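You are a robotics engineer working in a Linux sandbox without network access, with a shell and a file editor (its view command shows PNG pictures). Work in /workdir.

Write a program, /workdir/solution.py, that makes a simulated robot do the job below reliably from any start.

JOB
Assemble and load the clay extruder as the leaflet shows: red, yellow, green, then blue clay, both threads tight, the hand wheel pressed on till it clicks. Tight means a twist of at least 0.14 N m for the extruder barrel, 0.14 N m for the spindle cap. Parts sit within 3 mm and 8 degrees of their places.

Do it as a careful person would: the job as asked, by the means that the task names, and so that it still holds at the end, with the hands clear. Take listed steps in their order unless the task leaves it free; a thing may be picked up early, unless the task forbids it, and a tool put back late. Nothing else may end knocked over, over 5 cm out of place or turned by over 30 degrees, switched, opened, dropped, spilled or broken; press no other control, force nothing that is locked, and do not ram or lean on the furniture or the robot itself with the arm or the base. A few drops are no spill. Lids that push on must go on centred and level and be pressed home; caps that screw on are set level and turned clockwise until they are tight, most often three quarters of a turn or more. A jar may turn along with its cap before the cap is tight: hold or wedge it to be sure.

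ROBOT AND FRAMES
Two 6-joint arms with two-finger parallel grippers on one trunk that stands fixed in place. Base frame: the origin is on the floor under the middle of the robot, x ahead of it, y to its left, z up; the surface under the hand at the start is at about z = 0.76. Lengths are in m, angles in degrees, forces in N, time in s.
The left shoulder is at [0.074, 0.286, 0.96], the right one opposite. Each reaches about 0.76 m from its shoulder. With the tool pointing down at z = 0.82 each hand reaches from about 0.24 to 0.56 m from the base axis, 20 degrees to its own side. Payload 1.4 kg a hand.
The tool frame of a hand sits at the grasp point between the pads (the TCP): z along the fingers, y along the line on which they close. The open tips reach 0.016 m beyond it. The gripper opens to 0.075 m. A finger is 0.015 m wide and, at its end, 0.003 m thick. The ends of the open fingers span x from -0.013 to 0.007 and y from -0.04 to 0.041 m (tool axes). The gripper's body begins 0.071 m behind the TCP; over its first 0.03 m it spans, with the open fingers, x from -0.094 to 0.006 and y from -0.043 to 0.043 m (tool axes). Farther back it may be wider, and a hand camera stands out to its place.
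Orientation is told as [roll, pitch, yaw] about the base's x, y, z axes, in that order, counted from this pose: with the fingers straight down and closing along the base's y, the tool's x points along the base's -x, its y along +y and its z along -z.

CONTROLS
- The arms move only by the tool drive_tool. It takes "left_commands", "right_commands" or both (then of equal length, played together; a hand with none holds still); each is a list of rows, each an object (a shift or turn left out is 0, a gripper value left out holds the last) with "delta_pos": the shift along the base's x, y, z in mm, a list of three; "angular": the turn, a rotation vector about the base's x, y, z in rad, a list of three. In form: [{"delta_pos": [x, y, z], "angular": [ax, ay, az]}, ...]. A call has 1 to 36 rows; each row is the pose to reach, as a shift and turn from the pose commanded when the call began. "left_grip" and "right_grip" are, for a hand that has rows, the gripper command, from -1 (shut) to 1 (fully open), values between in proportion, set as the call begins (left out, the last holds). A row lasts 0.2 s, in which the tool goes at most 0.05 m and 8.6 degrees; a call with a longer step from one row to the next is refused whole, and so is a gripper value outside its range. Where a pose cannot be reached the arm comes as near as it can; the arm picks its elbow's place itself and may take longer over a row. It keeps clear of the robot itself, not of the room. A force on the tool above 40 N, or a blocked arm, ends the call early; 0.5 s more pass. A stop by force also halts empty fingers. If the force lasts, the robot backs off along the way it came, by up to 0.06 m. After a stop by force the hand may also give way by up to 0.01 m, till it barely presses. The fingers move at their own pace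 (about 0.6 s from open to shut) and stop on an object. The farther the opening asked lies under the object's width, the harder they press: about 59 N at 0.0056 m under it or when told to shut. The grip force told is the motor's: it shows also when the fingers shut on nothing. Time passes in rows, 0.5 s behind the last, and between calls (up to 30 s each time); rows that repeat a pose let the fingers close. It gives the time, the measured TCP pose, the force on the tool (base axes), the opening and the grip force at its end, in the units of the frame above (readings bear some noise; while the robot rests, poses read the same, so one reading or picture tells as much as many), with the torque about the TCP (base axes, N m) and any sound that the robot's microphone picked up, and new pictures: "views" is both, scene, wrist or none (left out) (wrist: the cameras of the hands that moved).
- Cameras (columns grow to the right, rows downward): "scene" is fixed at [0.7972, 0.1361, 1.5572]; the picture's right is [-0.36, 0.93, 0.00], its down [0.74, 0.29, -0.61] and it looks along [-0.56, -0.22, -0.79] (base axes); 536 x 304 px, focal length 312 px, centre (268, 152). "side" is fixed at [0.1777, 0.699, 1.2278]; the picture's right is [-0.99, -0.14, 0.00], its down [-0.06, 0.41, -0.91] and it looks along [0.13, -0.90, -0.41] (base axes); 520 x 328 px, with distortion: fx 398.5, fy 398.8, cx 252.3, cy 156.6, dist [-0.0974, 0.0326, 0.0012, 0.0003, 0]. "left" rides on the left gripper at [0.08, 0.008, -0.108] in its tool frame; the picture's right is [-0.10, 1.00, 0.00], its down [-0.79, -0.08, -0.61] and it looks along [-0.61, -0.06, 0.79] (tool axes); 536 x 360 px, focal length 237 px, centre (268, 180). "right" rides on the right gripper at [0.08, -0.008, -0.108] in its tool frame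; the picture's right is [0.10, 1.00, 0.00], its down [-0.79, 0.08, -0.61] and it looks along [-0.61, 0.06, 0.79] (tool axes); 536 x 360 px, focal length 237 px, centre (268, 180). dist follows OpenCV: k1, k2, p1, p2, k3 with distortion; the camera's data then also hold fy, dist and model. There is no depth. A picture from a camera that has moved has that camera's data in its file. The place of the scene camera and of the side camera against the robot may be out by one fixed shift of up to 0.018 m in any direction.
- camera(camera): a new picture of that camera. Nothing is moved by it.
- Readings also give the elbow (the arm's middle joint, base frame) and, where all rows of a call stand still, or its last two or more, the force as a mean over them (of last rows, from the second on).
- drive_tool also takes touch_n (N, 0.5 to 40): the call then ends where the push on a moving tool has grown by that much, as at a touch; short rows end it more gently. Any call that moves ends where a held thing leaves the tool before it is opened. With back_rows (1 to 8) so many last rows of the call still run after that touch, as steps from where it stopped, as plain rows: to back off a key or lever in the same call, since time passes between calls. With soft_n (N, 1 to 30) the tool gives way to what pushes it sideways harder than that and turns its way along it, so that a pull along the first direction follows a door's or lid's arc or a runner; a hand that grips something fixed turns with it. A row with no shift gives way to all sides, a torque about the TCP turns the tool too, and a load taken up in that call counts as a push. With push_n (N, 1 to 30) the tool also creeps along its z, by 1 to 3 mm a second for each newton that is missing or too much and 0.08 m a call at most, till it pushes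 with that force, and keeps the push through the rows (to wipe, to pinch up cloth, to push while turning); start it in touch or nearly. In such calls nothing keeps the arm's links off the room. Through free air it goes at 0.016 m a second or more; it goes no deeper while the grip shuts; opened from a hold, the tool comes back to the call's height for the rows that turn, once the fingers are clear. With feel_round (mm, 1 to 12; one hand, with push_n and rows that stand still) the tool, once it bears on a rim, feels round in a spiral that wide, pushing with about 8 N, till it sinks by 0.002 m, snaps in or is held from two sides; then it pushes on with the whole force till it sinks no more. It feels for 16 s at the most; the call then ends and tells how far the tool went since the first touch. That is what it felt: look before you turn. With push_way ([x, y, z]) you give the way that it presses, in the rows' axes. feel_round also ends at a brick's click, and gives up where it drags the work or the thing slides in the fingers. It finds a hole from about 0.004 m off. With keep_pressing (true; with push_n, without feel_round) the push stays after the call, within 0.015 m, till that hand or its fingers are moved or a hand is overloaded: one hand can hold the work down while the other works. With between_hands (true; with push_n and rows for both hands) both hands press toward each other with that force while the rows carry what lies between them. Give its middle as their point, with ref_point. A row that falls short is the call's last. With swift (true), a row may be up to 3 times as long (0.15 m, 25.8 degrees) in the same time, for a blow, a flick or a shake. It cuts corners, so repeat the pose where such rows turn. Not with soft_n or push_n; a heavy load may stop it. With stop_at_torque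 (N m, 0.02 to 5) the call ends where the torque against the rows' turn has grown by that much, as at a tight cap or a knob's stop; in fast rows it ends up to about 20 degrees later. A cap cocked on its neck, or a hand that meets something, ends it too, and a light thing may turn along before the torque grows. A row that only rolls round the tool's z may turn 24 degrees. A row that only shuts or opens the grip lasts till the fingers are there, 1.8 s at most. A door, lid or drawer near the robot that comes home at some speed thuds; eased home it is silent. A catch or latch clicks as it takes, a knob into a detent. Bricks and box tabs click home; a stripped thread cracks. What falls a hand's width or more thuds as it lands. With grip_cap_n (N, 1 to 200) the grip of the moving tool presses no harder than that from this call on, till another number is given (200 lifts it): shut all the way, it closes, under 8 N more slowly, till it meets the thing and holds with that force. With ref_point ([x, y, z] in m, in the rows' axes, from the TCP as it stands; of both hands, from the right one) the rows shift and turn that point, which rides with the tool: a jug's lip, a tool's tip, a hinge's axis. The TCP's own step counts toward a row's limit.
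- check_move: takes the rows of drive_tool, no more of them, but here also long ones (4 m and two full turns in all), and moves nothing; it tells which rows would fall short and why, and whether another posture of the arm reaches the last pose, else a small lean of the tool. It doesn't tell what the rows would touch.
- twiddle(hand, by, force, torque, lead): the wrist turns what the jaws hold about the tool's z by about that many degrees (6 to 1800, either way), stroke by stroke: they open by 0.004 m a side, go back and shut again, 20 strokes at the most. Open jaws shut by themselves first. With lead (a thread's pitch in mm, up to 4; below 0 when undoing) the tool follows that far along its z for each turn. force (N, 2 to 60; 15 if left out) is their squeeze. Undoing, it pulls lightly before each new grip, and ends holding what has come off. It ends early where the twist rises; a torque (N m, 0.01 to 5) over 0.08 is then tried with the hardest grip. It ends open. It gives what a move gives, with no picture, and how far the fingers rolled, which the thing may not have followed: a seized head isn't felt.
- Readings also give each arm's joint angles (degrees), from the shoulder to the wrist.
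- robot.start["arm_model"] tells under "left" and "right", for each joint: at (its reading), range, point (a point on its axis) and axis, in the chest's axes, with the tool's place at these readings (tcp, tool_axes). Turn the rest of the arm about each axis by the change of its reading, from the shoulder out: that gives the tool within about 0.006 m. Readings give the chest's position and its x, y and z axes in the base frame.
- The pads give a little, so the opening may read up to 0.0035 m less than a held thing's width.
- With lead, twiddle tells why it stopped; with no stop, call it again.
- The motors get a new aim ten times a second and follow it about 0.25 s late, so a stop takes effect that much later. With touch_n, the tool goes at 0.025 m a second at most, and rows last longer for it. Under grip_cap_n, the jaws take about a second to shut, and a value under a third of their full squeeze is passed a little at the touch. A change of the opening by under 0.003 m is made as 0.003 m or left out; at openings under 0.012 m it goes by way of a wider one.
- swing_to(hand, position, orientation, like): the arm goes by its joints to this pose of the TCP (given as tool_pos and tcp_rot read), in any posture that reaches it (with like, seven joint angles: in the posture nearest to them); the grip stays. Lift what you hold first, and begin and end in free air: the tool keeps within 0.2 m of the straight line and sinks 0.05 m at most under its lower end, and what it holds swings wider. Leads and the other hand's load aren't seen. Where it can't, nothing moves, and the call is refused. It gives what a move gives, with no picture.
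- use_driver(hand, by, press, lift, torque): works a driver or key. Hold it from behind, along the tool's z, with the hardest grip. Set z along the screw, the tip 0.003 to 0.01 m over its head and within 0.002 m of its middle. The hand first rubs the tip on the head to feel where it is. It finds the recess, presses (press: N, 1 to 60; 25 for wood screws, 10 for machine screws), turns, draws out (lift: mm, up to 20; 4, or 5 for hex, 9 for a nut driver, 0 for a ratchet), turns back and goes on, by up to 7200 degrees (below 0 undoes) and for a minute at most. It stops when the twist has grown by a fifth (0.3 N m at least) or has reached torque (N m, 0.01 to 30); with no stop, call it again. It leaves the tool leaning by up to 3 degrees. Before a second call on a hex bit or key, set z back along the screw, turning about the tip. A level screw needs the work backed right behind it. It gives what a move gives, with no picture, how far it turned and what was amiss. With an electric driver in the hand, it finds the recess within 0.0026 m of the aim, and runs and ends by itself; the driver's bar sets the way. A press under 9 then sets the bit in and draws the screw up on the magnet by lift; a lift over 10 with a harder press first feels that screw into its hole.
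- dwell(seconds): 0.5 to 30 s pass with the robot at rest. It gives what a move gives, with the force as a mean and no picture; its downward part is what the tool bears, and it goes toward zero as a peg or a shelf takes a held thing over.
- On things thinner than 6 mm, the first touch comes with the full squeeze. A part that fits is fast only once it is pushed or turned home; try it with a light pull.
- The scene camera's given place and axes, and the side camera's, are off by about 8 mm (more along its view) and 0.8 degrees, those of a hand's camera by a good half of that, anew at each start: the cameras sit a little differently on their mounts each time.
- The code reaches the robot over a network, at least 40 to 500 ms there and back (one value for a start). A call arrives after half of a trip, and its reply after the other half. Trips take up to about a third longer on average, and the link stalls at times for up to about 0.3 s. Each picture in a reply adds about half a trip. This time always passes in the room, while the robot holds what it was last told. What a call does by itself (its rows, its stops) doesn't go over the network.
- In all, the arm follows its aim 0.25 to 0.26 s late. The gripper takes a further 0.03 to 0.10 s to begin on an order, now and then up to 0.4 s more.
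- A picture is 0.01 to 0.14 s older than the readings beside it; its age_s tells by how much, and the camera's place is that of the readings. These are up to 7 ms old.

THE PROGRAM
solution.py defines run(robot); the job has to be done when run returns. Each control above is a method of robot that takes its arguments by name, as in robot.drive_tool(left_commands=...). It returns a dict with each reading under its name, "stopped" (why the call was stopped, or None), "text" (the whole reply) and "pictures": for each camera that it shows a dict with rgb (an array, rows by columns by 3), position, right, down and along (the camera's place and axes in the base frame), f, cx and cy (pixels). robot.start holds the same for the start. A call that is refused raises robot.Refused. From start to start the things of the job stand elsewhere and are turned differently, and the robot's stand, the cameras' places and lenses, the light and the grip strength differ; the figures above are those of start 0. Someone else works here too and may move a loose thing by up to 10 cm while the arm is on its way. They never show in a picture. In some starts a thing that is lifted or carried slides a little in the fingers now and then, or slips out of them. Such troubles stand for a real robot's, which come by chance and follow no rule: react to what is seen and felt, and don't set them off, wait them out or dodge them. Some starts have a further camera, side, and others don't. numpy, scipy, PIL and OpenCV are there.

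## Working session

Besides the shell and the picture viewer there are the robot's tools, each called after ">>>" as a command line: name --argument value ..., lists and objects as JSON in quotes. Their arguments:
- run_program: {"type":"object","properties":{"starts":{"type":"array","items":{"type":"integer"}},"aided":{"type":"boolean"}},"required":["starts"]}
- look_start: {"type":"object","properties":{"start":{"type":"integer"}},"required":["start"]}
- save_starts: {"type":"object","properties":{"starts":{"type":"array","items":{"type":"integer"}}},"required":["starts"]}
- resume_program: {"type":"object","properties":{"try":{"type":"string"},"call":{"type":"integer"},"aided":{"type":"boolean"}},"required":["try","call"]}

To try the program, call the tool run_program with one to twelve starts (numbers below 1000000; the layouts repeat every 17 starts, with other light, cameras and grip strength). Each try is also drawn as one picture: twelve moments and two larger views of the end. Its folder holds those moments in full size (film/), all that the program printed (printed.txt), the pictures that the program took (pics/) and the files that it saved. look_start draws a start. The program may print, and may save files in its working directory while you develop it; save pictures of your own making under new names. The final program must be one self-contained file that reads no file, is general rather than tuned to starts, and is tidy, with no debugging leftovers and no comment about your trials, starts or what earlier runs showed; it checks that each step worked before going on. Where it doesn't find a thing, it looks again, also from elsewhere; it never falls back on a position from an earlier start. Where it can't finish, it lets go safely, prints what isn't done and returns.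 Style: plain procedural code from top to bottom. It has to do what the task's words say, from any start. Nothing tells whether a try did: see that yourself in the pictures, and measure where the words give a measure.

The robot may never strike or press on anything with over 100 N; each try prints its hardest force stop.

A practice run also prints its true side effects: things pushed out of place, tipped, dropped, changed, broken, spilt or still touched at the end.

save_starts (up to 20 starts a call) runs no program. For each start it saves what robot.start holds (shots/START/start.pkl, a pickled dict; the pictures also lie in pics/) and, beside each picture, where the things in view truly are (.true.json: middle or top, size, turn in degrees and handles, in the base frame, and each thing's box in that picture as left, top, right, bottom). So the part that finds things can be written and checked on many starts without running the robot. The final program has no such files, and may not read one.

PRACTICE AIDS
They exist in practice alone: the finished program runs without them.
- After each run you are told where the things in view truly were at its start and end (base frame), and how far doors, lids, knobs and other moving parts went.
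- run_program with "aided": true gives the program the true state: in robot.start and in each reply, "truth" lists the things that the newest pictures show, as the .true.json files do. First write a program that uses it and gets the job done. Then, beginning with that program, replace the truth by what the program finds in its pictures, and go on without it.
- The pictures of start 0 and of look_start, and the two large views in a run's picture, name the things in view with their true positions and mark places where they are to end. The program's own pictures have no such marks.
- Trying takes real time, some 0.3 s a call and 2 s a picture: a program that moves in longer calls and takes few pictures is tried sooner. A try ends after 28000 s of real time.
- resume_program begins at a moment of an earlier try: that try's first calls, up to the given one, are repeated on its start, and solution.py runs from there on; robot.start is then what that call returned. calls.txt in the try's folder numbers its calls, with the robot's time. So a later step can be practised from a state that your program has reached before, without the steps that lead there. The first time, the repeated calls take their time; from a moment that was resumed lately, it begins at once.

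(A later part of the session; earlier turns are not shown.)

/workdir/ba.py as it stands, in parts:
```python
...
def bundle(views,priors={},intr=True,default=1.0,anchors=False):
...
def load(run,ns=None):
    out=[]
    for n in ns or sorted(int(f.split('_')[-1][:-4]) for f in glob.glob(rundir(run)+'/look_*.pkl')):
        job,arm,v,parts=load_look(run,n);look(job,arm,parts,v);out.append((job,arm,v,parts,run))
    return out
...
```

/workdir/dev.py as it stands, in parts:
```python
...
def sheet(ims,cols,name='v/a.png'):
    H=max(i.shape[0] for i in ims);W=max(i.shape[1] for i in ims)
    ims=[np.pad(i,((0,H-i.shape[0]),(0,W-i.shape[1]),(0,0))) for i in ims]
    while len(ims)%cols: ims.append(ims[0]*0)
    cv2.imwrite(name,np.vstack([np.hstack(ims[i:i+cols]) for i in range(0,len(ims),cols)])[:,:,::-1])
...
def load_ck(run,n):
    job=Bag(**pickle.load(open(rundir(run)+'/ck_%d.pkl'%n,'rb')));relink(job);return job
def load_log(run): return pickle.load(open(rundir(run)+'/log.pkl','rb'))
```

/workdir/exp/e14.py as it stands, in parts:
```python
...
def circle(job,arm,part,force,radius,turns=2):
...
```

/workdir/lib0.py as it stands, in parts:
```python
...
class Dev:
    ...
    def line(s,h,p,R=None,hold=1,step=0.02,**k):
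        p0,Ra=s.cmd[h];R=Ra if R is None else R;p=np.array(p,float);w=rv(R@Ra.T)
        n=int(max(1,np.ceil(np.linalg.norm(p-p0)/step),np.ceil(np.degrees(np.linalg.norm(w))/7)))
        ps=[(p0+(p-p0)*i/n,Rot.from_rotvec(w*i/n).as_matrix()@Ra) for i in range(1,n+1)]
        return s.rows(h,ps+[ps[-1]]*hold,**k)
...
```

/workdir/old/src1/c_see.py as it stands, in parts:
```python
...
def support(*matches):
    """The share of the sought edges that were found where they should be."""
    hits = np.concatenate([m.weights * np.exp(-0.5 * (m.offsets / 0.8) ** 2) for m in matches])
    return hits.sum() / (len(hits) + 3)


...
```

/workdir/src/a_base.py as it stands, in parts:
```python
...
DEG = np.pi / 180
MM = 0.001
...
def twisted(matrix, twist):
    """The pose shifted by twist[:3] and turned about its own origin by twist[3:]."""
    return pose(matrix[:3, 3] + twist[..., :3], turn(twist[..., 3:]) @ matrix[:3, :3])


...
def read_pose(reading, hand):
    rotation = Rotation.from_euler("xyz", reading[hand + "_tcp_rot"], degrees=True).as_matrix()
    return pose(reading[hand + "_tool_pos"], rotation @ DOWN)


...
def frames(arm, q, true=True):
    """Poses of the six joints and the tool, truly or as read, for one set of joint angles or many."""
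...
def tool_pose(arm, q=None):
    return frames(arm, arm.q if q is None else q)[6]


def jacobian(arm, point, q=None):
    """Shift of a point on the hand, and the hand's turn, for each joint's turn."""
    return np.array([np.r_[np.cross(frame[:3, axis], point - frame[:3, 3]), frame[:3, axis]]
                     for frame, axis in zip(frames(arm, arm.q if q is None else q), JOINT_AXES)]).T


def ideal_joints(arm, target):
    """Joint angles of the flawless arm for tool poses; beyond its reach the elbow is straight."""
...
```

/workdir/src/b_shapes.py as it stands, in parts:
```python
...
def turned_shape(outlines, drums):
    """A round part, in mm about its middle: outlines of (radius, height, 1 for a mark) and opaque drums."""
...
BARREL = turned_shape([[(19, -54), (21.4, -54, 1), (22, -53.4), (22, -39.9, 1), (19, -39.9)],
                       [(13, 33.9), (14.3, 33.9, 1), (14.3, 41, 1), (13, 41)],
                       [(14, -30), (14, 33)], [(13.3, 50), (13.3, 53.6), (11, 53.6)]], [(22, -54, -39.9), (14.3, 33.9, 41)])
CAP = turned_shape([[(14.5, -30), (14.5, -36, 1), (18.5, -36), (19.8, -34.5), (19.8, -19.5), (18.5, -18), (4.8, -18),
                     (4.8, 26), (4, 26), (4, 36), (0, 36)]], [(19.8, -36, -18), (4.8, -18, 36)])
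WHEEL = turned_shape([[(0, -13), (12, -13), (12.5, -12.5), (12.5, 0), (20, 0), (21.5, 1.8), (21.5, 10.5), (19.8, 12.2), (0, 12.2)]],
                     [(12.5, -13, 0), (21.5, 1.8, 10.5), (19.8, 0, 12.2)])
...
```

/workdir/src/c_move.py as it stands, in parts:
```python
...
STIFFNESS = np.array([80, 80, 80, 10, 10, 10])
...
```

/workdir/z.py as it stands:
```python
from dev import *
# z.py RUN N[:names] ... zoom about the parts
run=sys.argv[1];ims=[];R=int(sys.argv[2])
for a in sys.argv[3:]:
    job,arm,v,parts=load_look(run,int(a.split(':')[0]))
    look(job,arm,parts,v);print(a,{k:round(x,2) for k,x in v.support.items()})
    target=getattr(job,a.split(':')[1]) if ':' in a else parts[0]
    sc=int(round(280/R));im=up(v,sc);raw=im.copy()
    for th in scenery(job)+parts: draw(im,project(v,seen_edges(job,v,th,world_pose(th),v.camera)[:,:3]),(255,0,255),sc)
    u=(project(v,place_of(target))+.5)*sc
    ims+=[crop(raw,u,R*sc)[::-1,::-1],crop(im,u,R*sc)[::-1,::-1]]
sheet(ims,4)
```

View /workdir/v/a.png

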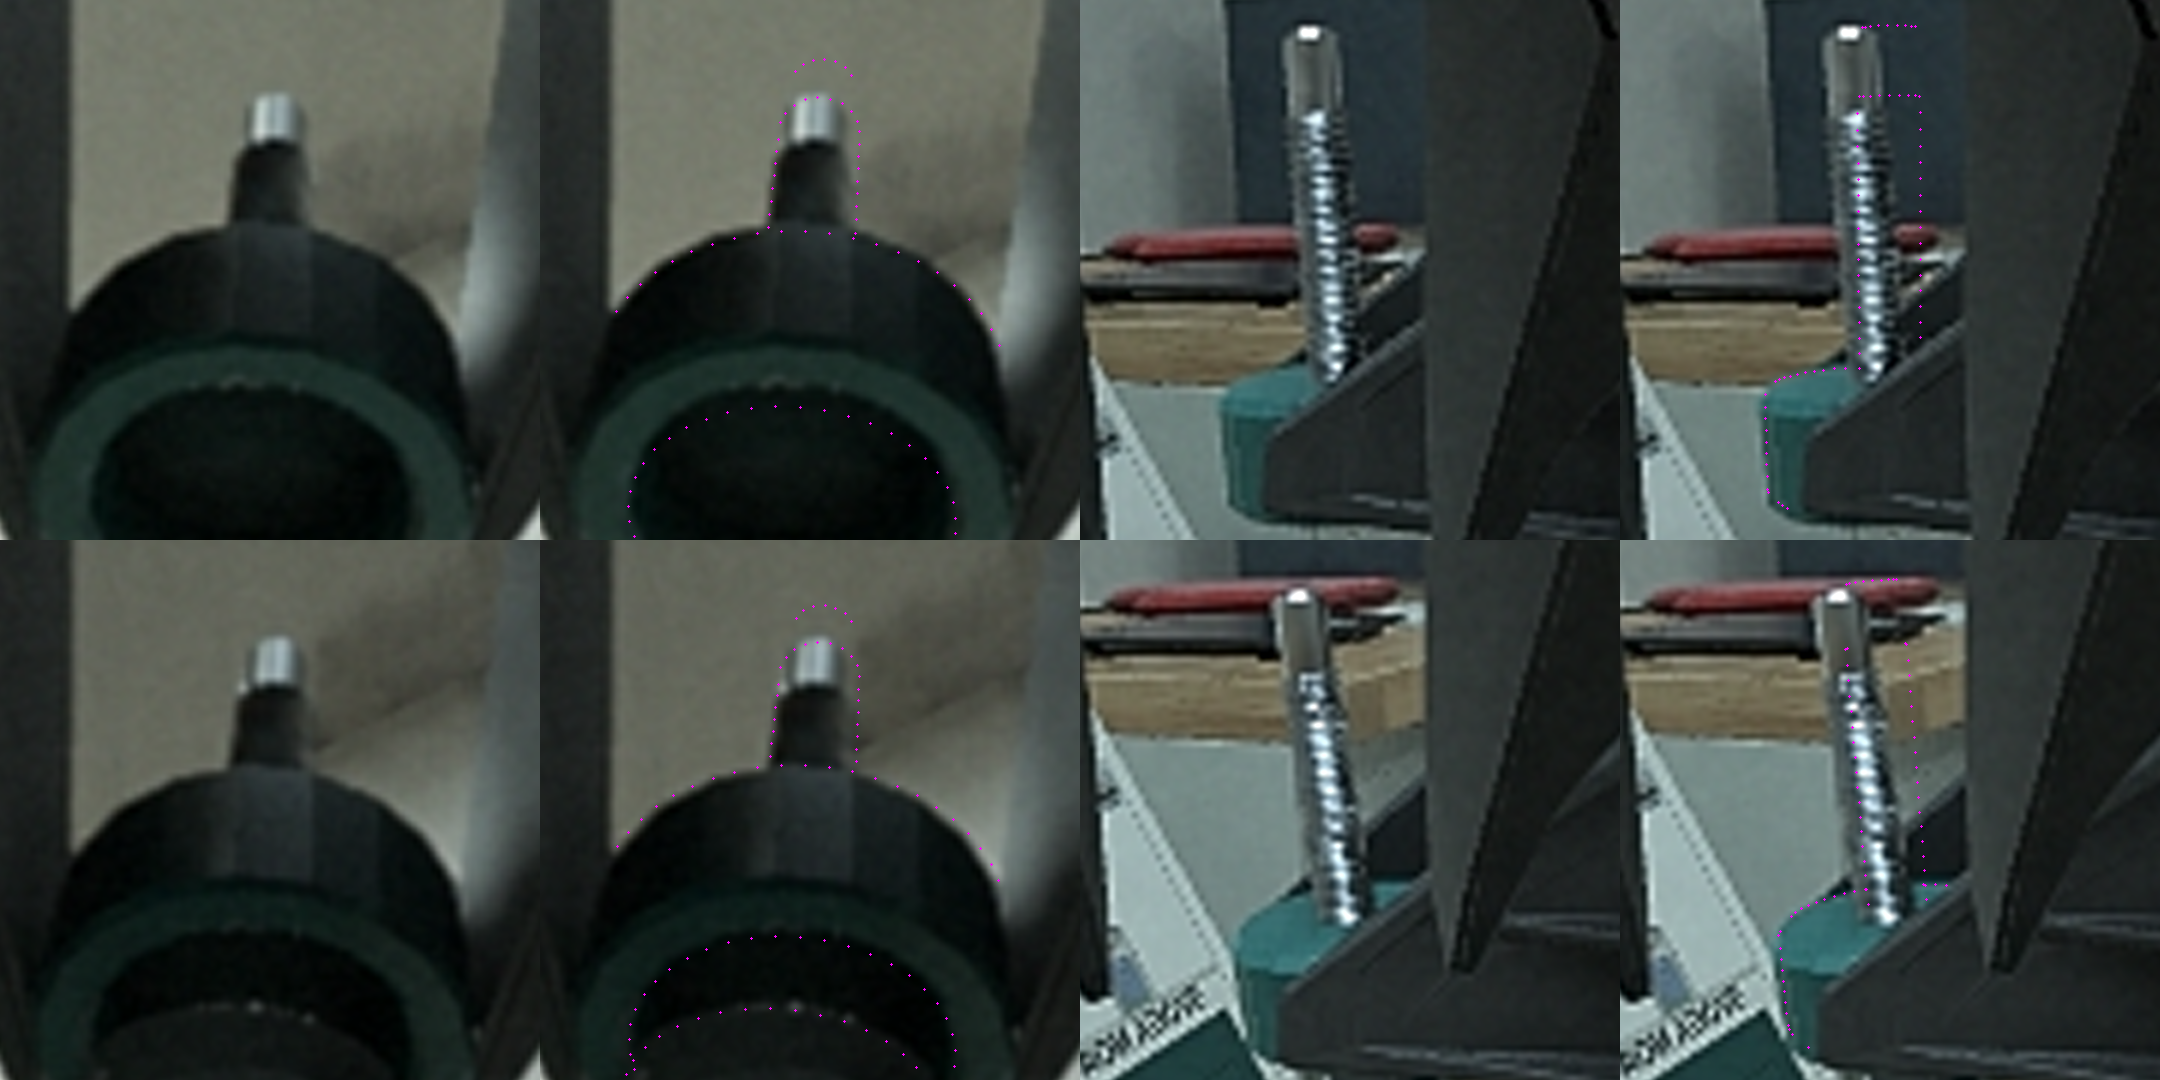

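```bash
cd /workdir && python - <<'E'
s=open('src/b_shapes.py').read()
a=s.index('CAP = turned_shape');b=s.index('WHEEL = turned')
s=s[:a]+'''CAP = turned_shape([[(14.5, -30), (14.5, -36, 1), (19.8, -36, 1), (19.8, -18, 1), (4.8, -18), (4.8, 24), (4, 24), (4, 36), (0, 36)]],
                   [(19.8, -36, -18), (4.5, -18, 36)])
'''+s[b:]
open('src/b_shapes.py','w').write(s)
E
cat > t27.py <<'E'
from ba import *
V=load('019',[470,472,474,484,485,494,495,504,505,513,514])+load('020')
for v in V: print({k:round(float(x),2) for k,x in v[2].support.items()})
bundle(V,intr=False)
E
python t27.py | grep -v "'mat',\|'stand',"; python z.py 019 70 470:cap 472:cap 474:cap 484:cap
```

```text
{'mat': 0.93, 'stand': 0.73, 'barrel': 0.0, 'cap': 0.62}
{'mat': 0.91, 'stand': 0.0, 'barrel': 0.0, 'cap': 0.58}
{'mat': 0.78, 'stand': 0.0, 'barrel': 0.0, 'cap': 0.64}
{'mat': 0.0, 'stand': 0.0, 'barrel': 0.73, 'cap': 0.58}
{'mat': 0.86, 'stand': 0.88, 'barrel': 0.86, 'cap': 0.74}
{'mat': 0.0, 'stand': 0.0, 'barrel': 0.66, 'cap': 0.64}
{'mat': 0.87, 'stand': 0.89, 'barrel': 0.86, 'cap': 0.67}
{'mat': 0.0, 'stand': 0.0, 'barrel': 0.72, 'cap': 0.64}
{'mat': 0.85, 'stand': 0.89, 'barrel': 0.85, 'cap': 0.72}
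{'mat': 0.0, 'stand': 0.0, 'barrel': 0.71, 'cap': 0.65}
{'mat': 0.86, 'stand': 0.9, 'barrel': 0.85, 'cap': 0.71}
{'mat': 0.0, 'stand': 0.0, 'barrel': 0.71, 'cap': 0.6}
{'mat': 0.88, 'stand': 0.87, 'barrel': 0.86, 'cap': 0.69}
{'mat': 0.0, 'stand': 0.0, 'barrel': 0.66, 'cap': 0.63}
{'mat': 0.86, 'stand': 0.87, 'barrel': 0.86, 'cap': 0.73}
{'mat': 0.0, 'stand': 0.0, 'barrel': 0.69, 'cap': 0.63}
{'mat': 0.86, 'stand': 0.88, 'barrel': 0.85, 'cap': 0.73}
{'mat': 0.83, 'stand': 0.86, 'barrel': 0.84, 'cap': 0.77}
median res 0.334761996412265 0.13603051448395415
('barrel', (np.float64(13.3), 'line'), 'r') 0.61 +- 0.06 52 res 0.14
('barrel', (np.float64(13.3), np.float64(53.6)), 'r') 0.38 +- 0.08 220 res 0.21
('barrel', (np.float64(13.3), np.float64(53.6)), 'z') -0.27 +- 0.35 220 res 0.21
('barrel', (np.float64(14.0), 'line'), 'r') 0.00 +- 0.05 489 res 0.16
('barrel', (np.float64(14.3), 'line'), 'r') 0.17 +- 0.06 118 res 0.22
('barrel', (np.float64(14.3), np.float64(33.9)), 'r') -0.30 +- 0.06 397 res 0.17
('barrel', (np.float64(14.3), np.float64(33.9)), 'z') -0.22 +- 0.33 397 res 0.17
('barrel', (np.float64(14.3), np.float64(41.0)), 'r') -0.43 +- 0.06 383 res 0.19
('barrel', (np.float64(14.3), np.float64(41.0)), 'z') -0.10 +- 0.34 383 res 0.19
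('barrel', (np.float64(22.0), 'line'), 'r') -0.11 +- 0.10 113 res 0.21
('barrel', (np.float64(22.0), np.float64(-39.9)), 'r') 0.10 +- 0.07 440 res 0.10
('barrel', (np.float64(22.0), np.float64(-39.9)), 'z') 0.66 +- 0.39 440 res 0.10
('cap', (np.float64(14.5), np.float64(-36.0)), 'r') -0.07 +- 0.07 363 res 0.20
('cap', (np.float64(14.5), np.float64(-36.0)), 'z') 0.58 +- 0.37 363 res 0.20
('cap', (np.float64(19.8), 'line'), 'r') -0.02 +- 0.10 112 res 0.16
('cap', (np.float64(19.8), np.float64(-18.0)), 'r') -0.19 +- 0.10 397 res 0.31
('cap', (np.float64(19.8), np.float64(-18.0)), 'z') -0.58 +- 0.37 397 res 0.31
('cap', (np.float64(19.8), np.float64(-36.0)), 'r') 0.23 +- 0.09 429 res 0.17
('cap', (np.float64(19.8), np.float64(-36.0)), 'z') 0.71 +- 0.37 429 res 0.17
('cap', (np.float64(4.0), 'line'), 'r') -0.21 +- 0.05 197 res 0.28
('cap', (np.float64(4.0), np.float64(36.0)), 'r') -0.38 +- 0.13 153 res 0.22
('cap', (np.float64(4.0), np.float64(36.0)), 'z') -0.01 +- 0.43 153 res 0.22
('cap', (np.float64(4.8), 'line'), 'r') -0.23 +- 0.04 368 res 0.29
('cap', (np.float64(4.8), np.float64(24.0)), 'r') -0.55 +- 0.11 130 res 0.29
('cap', (np.float64(4.8), np.float64(24.0)), 'z') -0.20 +- 0.42 130 res 0.29
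('fit z', 'barrel', 2) 0.00 +- 0.19 2212 res 0.16
('mat z',) 0.46 +- 1.16 972 res 0.06
('stand pose', '019', 0) 0.03 +- 0.39 1550 res 0.13
('stand pose', '019', 1) -0.35 +- 0.43 1550 res 0.13
('stand pose', '019', 5) 0.01 +- 0.11 376 res 0.07
('stand pose', '020', 0) 0.03 +- 0.39 1379 res 0.13
('stand pose', '020', 1) -0.28 +- 0.46 1379 res 0.13
('stand pose', '020', 5) 0.06 +- 0.11 341 res 0.08
470:cap {'mat': np.float64(0.93), 'stand': np.float64(0.73), 'barrel': np.float64(0.0), 'cap': np.float64(0.62)}
472:cap {'mat': np.float64(0.91), 'stand': np.float64(0.0), 'barrel': np.float64(0.0), 'cap': np.float64(0.58)}
474:cap {'mat': np.float64(0.78), 'stand': np.float64(0.0), 'barrel': np.float64(0.0), 'cap': np.float64(0.64)}
484:cap {'mat': np.float64(0.0), 'stand': np.float64(0.0), 'barrel': np.float64(0.73), 'cap': np.float64(0.58)}
```

View /workdir/v/a.png

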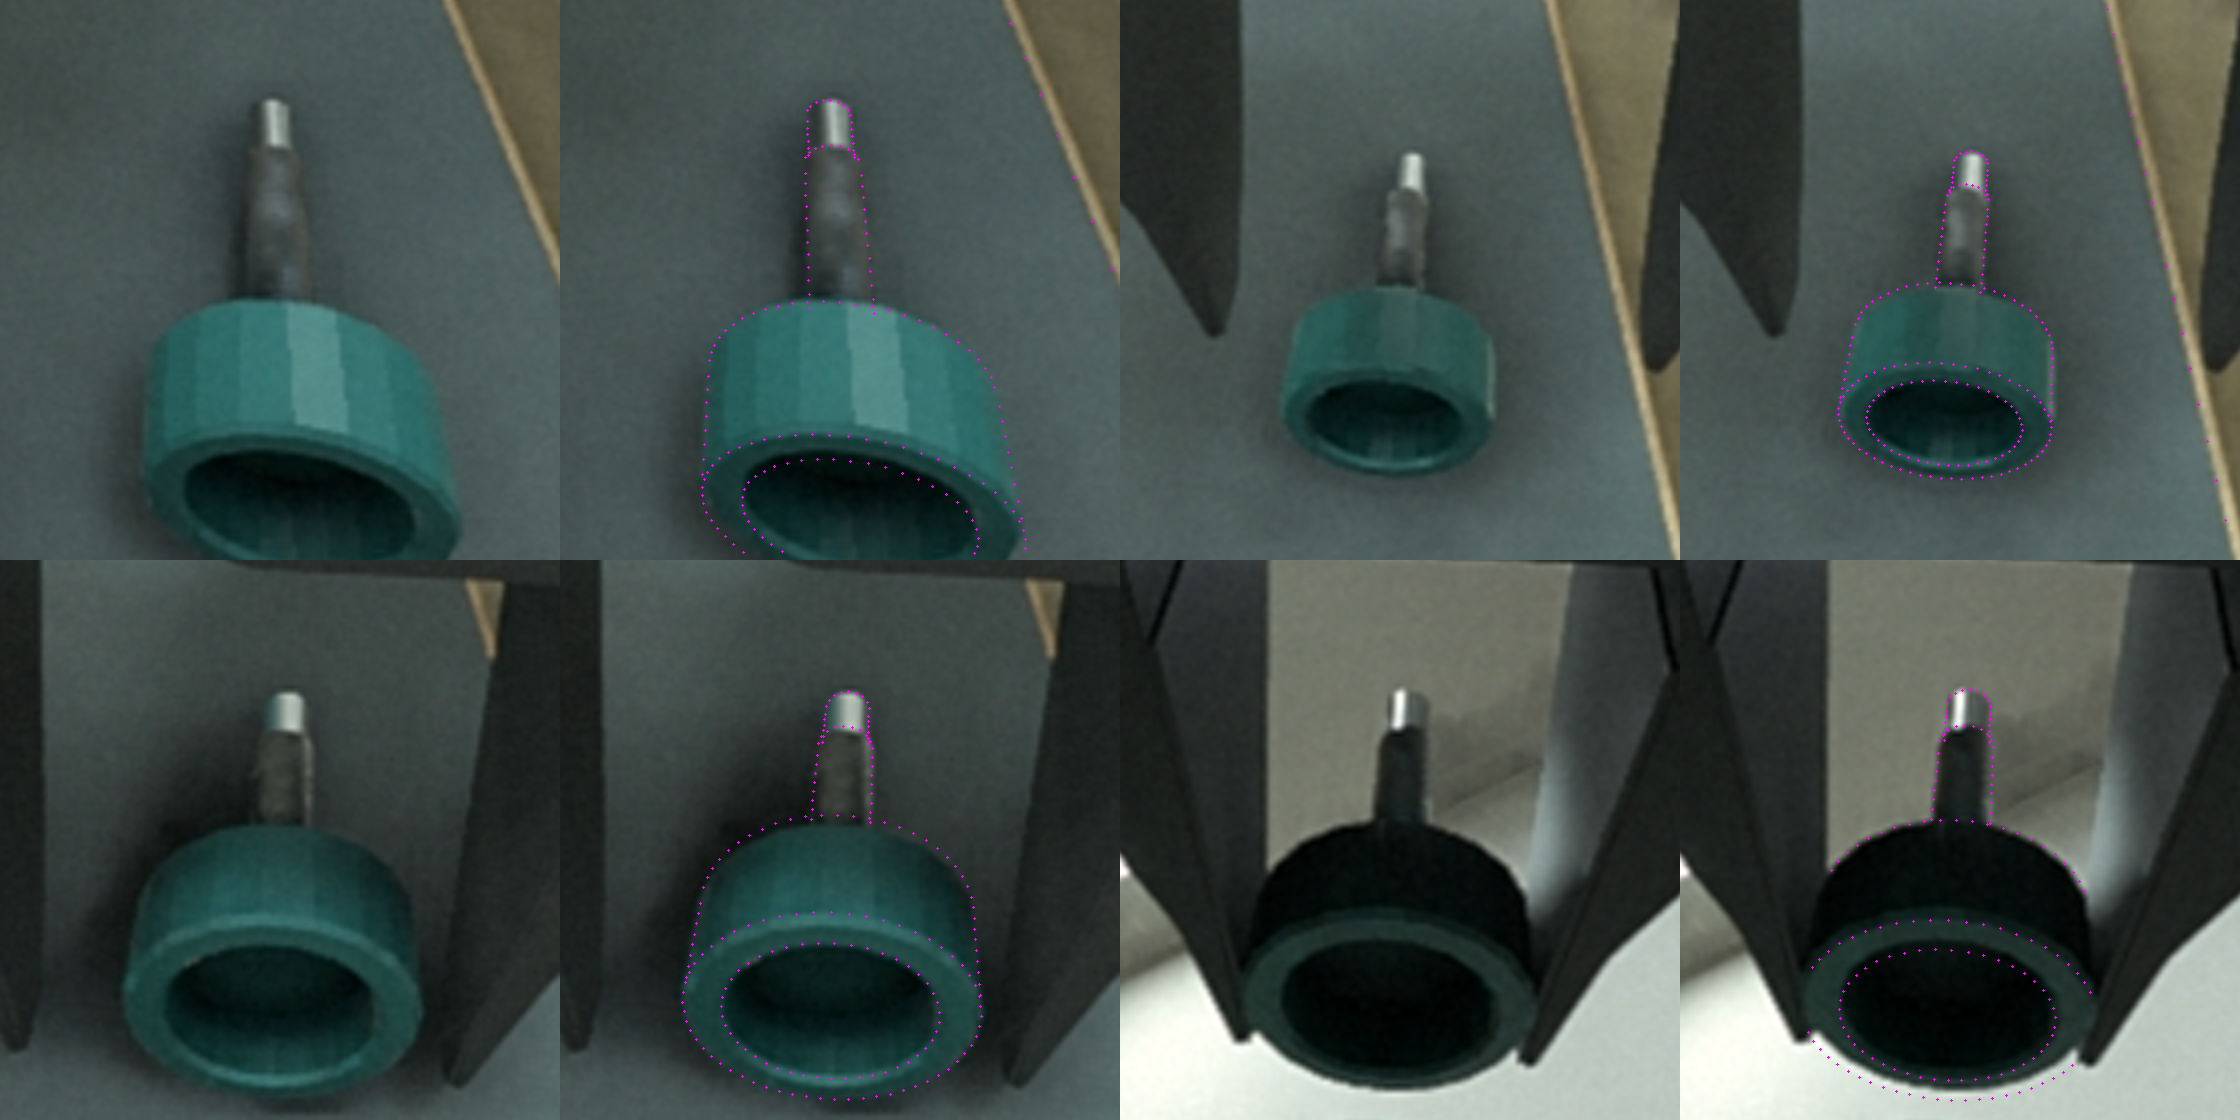

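```bash
cd /workdir && python - <<'E'
s=open('src/b_shapes.py').read()
a=s.index('CAP = turned_shape');b=s.index('WHEEL = turned')
s=s[:a]+'''CAP = turned_shape([[(14.4, -30), (14.4, -35.8, 1), (18.8, -35.8), (19.9, -34.7, 1), (19.9, -19.3), (18.8, -18.2), (4.5, -18.2),
                     (4.5, 23.8), (3.8, 23.8), (3.8, 35), (3, 35.8), (0, 35.8)]], [(19.8, -34.7, -19.3), (18.8, -35.8, -18.2), (4.4, -18, 36)])
'''+s[b:]
s=s.replace("[(13.3, 50), (13.3, 53.6), (11, 53.6)]","[(13.8, 47), (13.8, 53.5), (11, 53.5)]").replace("[(13, 33.9), (14.3, 33.9, 1), (14.3, 41, 1), (13, 41)]","[(13, 33.8), (14.1, 33.8, 1), (14.1, 41, 1), (13, 41)]").replace("(14.3, 33.9, 41)","(14.1, 33.8, 41)")
open('src/b_shapes.py','w').write(s)
E
python t27.py | grep -v "'mat',\|'stand',"
```

```text
{'mat': 0.92, 'stand': 0.74, 'barrel': 0.0, 'cap': 0.67}
{'mat': 0.91, 'stand': 0.0, 'barrel': 0.0, 'cap': 0.68}
{'mat': 0.78, 'stand': 0.0, 'barrel': 0.0, 'cap': 0.69}
{'mat': 0.0, 'stand': 0.0, 'barrel': 0.82, 'cap': 0.7}
{'mat': 0.86, 'stand': 0.88, 'barrel': 0.86, 'cap': 0.76}
{'mat': 0.0, 'stand': 0.0, 'barrel': 0.78, 'cap': 0.76}
{'mat': 0.87, 'stand': 0.89, 'barrel': 0.86, 'cap': 0.72}
{'mat': 0.0, 'stand': 0.0, 'barrel': 0.79, 'cap': 0.77}
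{'mat': 0.86, 'stand': 0.89, 'barrel': 0.84, 'cap': 0.72}
{'mat': 0.0, 'stand': 0.0, 'barrel': 0.78, 'cap': 0.77}
{'mat': 0.86, 'stand': 0.9, 'barrel': 0.85, 'cap': 0.74}
{'mat': 0.0, 'stand': 0.0, 'barrel': 0.82, 'cap': 0.72}
{'mat': 0.86, 'stand': 0.87, 'barrel': 0.85, 'cap': 0.75}
{'mat': 0.0, 'stand': 0.0, 'barrel': 0.78, 'cap': 0.72}
{'mat': 0.85, 'stand': 0.88, 'barrel': 0.85, 'cap': 0.73}
{'mat': 0.0, 'stand': 0.0, 'barrel': 0.79, 'cap': 0.74}
{'mat': 0.86, 'stand': 0.88, 'barrel': 0.85, 'cap': 0.76}
{'mat': 0.83, 'stand': 0.86, 'barrel': 0.84, 'cap': 0.75}
median res 0.3041890155701823 0.11985446197840129
('barrel', (np.float64(13.8), 'line'), 'r') 0.12 +- 0.05 105 res 0.11
('barrel', (np.float64(13.8), np.float64(53.5)), 'r') -0.11 +- 0.09 226 res 0.20
('barrel', (np.float64(13.8), np.float64(53.5)), 'z') -0.17 +- 0.34 226 res 0.20
('barrel', (np.float64(14.0), 'line'), 'r') 0.01 +- 0.05 491 res 0.15
('barrel', (np.float64(14.1), 'line'), 'r') 0.39 +- 0.05 119 res 0.16
('barrel', (np.float64(14.1), np.float64(33.8)), 'r') -0.12 +- 0.05 377 res 0.16
('barrel', (np.float64(14.1), np.float64(33.8)), 'z') -0.17 +- 0.33 377 res 0.16
('barrel', (np.float64(14.1), np.float64(41.0)), 'r') -0.24 +- 0.06 377 res 0.22
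('barrel', (np.float64(14.1), np.float64(41.0)), 'z') -0.14 +- 0.33 377 res 0.22
('barrel', (np.float64(22.0), 'line'), 'r') -0.11 +- 0.09 113 res 0.20
('barrel', (np.float64(22.0), np.float64(-39.9)), 'r') 0.11 +- 0.07 440 res 0.09
('barrel', (np.float64(22.0), np.float64(-39.9)), 'z') 0.61 +- 0.39 440 res 0.09
('cap', (np.float64(14.4), np.float64(-35.8)), 'r') -0.09 +- 0.07 392 res 0.16
('cap', (np.float64(14.4), np.float64(-35.8)), 'z') 0.48 +- 0.32 392 res 0.16
('cap', (np.float64(18.8), np.float64(-18.2)), 'r') -0.94 +- 0.37 106 res 0.10
('cap', (np.float64(18.8), np.float64(-18.2)), 'z') 1.08 +- 0.39 106 res 0.10
('cap', (np.float64(18.8), np.float64(-35.8)), 'r') 0.00 +- 0.33 129 res 0.11
('cap', (np.float64(18.8), np.float64(-35.8)), 'z') -0.41 +- 0.39 129 res 0.11
('cap', (np.float64(19.9), 'line'), 'r') -0.15 +- 0.09 98 res 0.14
('cap', (np.float64(19.9), np.float64(-19.3)), 'r') -0.39 +- 0.11 231 res 0.13
('cap', (np.float64(19.9), np.float64(-19.3)), 'z') 0.21 +- 0.34 231 res 0.13
('cap', (np.float64(19.9), np.float64(-34.7)), 'r') -0.01 +- 0.09 338 res 0.16
('cap', (np.float64(19.9), np.float64(-34.7)), 'z') -0.40 +- 0.32 338 res 0.16
('cap', (np.float64(3.0), np.float64(35.8)), 'r') -0.80 +- 0.49 58 res 0.08
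('cap', (np.float64(3.0), np.float64(35.8)), 'z') 0.39 +- 0.38 58 res 0.08
('cap', (np.float64(3.8), 'line'), 'r') -0.00 +- 0.05 203 res 0.21
('cap', (np.float64(3.8), np.float64(35.0)), 'r') -0.02 +- 0.15 83 res 0.16
('cap', (np.float64(3.8), np.float64(35.0)), 'z') -0.46 +- 0.47 83 res 0.16
('cap', (np.float64(4.5), 'line'), 'r') 0.03 +- 0.04 394 res 0.28
('cap', (np.float64(4.5), np.float64(23.8)), 'r') -0.59 +- 0.12 112 res 0.31
('cap', (np.float64(4.5), np.float64(23.8)), 'z') -0.22 +- 0.38 112 res 0.31
('fit z', 'barrel', 2) 0.01 +- 0.19 2248 res 0.15
('mat z',) 0.45 +- 1.16 974 res 0.06
('stand pose', '019', 0) 0.11 +- 0.39 1571 res 0.13
('stand pose', '019', 1) -0.24 +- 0.44 1571 res 0.13
('stand pose', '019', 5) 0.01 +- 0.11 375 res 0.07
('stand pose', '020', 0) 0.10 +- 0.39 1393 res 0.12
('stand pose', '020', 1) -0.21 +- 0.46 1393 res 0.12
('stand pose', '020', 5) 0.05 +- 0.11 341 res 0.08
```

```bash
cd /workdir && cat > t28.py <<'E'
from dev import *
job=load_ck('020',497);R=job.arms[1]
aim=frames(R,R.aim,False)[6]
for e in load_log('022'):
    r=e['r']
    if e['call']=='drive_tool' and 'right_commands' in e['args']:
        row=e['args']['right_commands'][-1]
        aim=twisted(aim,np.r_[np.array(row.get('delta_pos',[0,0,0]))*MM,row.get('angular',[0,0,0])])
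        q=ideal_joints(R,read_pose(r,'right'));J=jacobian(R,tool_pose(R,q)[:3,3],q)
        w=np.r_[r.get('right_mean force',r['right_force']),r['right_ft_torque']]
        print(e['n'],'feel' if 'feel_round' in e['args'] else '',((ideal_joints(R,aim)-q)/DEG).round(1),(-J.T@w/STIFFNESS/DEG).round(1),(R.sag/DEG).round(1),r['right_tool_pos'])
E
python t28.py
```

```text
499  [-0.2 -0.6  0.3 -1.  -0.4  0.2] [ 0.2 -0.9 -0.6 -3.1  0.2 -0. ] [-0.1 -0.9 -0.  -0.6 -0.1 -0.1] [0.4924, 0.0083, 0.9515]
502  [-0.2 -0.8 -0.2 -0.9  0.1 -0.2] [ 0.2 -0.9 -0.7 -3.2  0.4 -0.1] [-0.1 -0.9 -0.  -0.6 -0.1 -0.1] [0.4911, 0.0079, 0.9212]
506  [-0.1 -0.3 -0.2  0.   0.1 -0.1] [-0.   0.3  0.2  0.9 -0.1 -0.1] [-0.1 -0.9 -0.  -0.6 -0.1 -0.1] [0.491, 0.0075, 0.9125]
508  [-0.1  1.4 -0.1  1.5 -0.2 -0.2] [ 0.2  1.8  0.6  6.4  0.3 -0.2] [-0.1 -0.9 -0.  -0.6 -0.1 -0.1] [0.4887, 0.0067, 0.909]
510 feel [-1.2 -1.4 -0.1  6.5  3.1 -0.3] [ 0.5  2.6  1.1  9.8  1.4 -0.7] [-0.1 -0.9 -0.  -0.6 -0.1 -0.1] [0.4888, 0.008, 0.906]
512  [-1.2 -1.4 -0.1  6.4  3.  -0.3] [ 0.1  2.6  0.6 10.1  0.6 -0.3] [-0.1 -0.9 -0.  -0.6 -0.1 -0.1] [0.4888, 0.0081, 0.906]
513  [-1.  -2.9  0.1  3.4  2.6 -0.2] [ 0.1 -0.1  0.4  0.4  0.8  0. ] [-0.1 -0.9 -0.  -0.6 -0.1 -0.1] [0.4885, 0.0069, 0.9076]
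514  [-1.1 -3.6  0.   1.5  1.8  0.1] [ 0.7 -0.1  1.3 -0.1  1.9  0.4] [-0.1 -0.9 -0.  -0.6 -0.1 -0.1] [0.4867, 0.0077, 0.9083]
```

```bash
cd /workdir && cat > t29.py <<'E'
from dev import *
X=[];Y=[]
for run,src,n,hand in (('022','020',497,1),('020','019',481,1),('016','015',235,0),('017','016',289,0),('019','018',454,1),('018','017',344,0)):
    job=load_ck(src,n);R=job.arms[hand];h=R.name
    aim=frames(R,R.aim,False)[6]
    for e in load_log(run):
        r=e['r']
        if e['call']=='drive_tool' and h+'_commands' in e['args']:
            if 'feel_round' in e['args'] or r['stopped']: break
            row=e['args'][h+'_commands'][-1]
            aim=twisted(aim,np.r_[np.array(row.get('delta_pos',[0,0,0]))*MM,row.get('angular',[0,0,0])])
            q=ideal_joints(R,read_pose(r,h));J=jacobian(R,tool_pose(R,q)[:3,3],q)
            w=np.r_[r[h+'_force'],r[h+'_ft_torque']]
            X.append(np.r_[(ideal_joints(R,aim)-q)/DEG,hand]);Y.append(-J.T@w)
X=np.array(X);Y=np.array(Y);print(len(X))
im=np.full((800,1200,3),255,np.uint8)
for j in range(6):
    ox,oy=200+400*(j%3),200+400*(j//3);sx=180/abs(X[:,j]).max();sy=180/abs(Y[:,j]).max()
    cv2.line(im,(ox-190,oy),(ox+190,oy),(0,0,0));cv2.line(im,(ox,oy-190),(ox,oy+190),(0,0,0))
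    for x,y,hd in zip(X[:,j],Y[:,j],X[:,6]): cv2.circle(im,(int(ox+x*sx),int(oy-y*sy)),2,(255,0,0) if hd else (0,0,255),-1)
    cv2.putText(im,'%.1f deg, %.2f Nm'%(180/sx,180/sy),(ox-190,oy-180),0,.5,(0,0,0))
    print(j,np.polyfit(X[:,j]*DEG,Y[:,j],1))
sheet([im],1)
E
python t29.py
```

```text
226
0 [66.3325  0.0553]
1 [55.7325 -0.1245]
2 [66.8926 -0.324 ]
3 [ 9.842  -0.3767]
4 [0.6951 0.0279]
5 [11.9962  0.0148]
```

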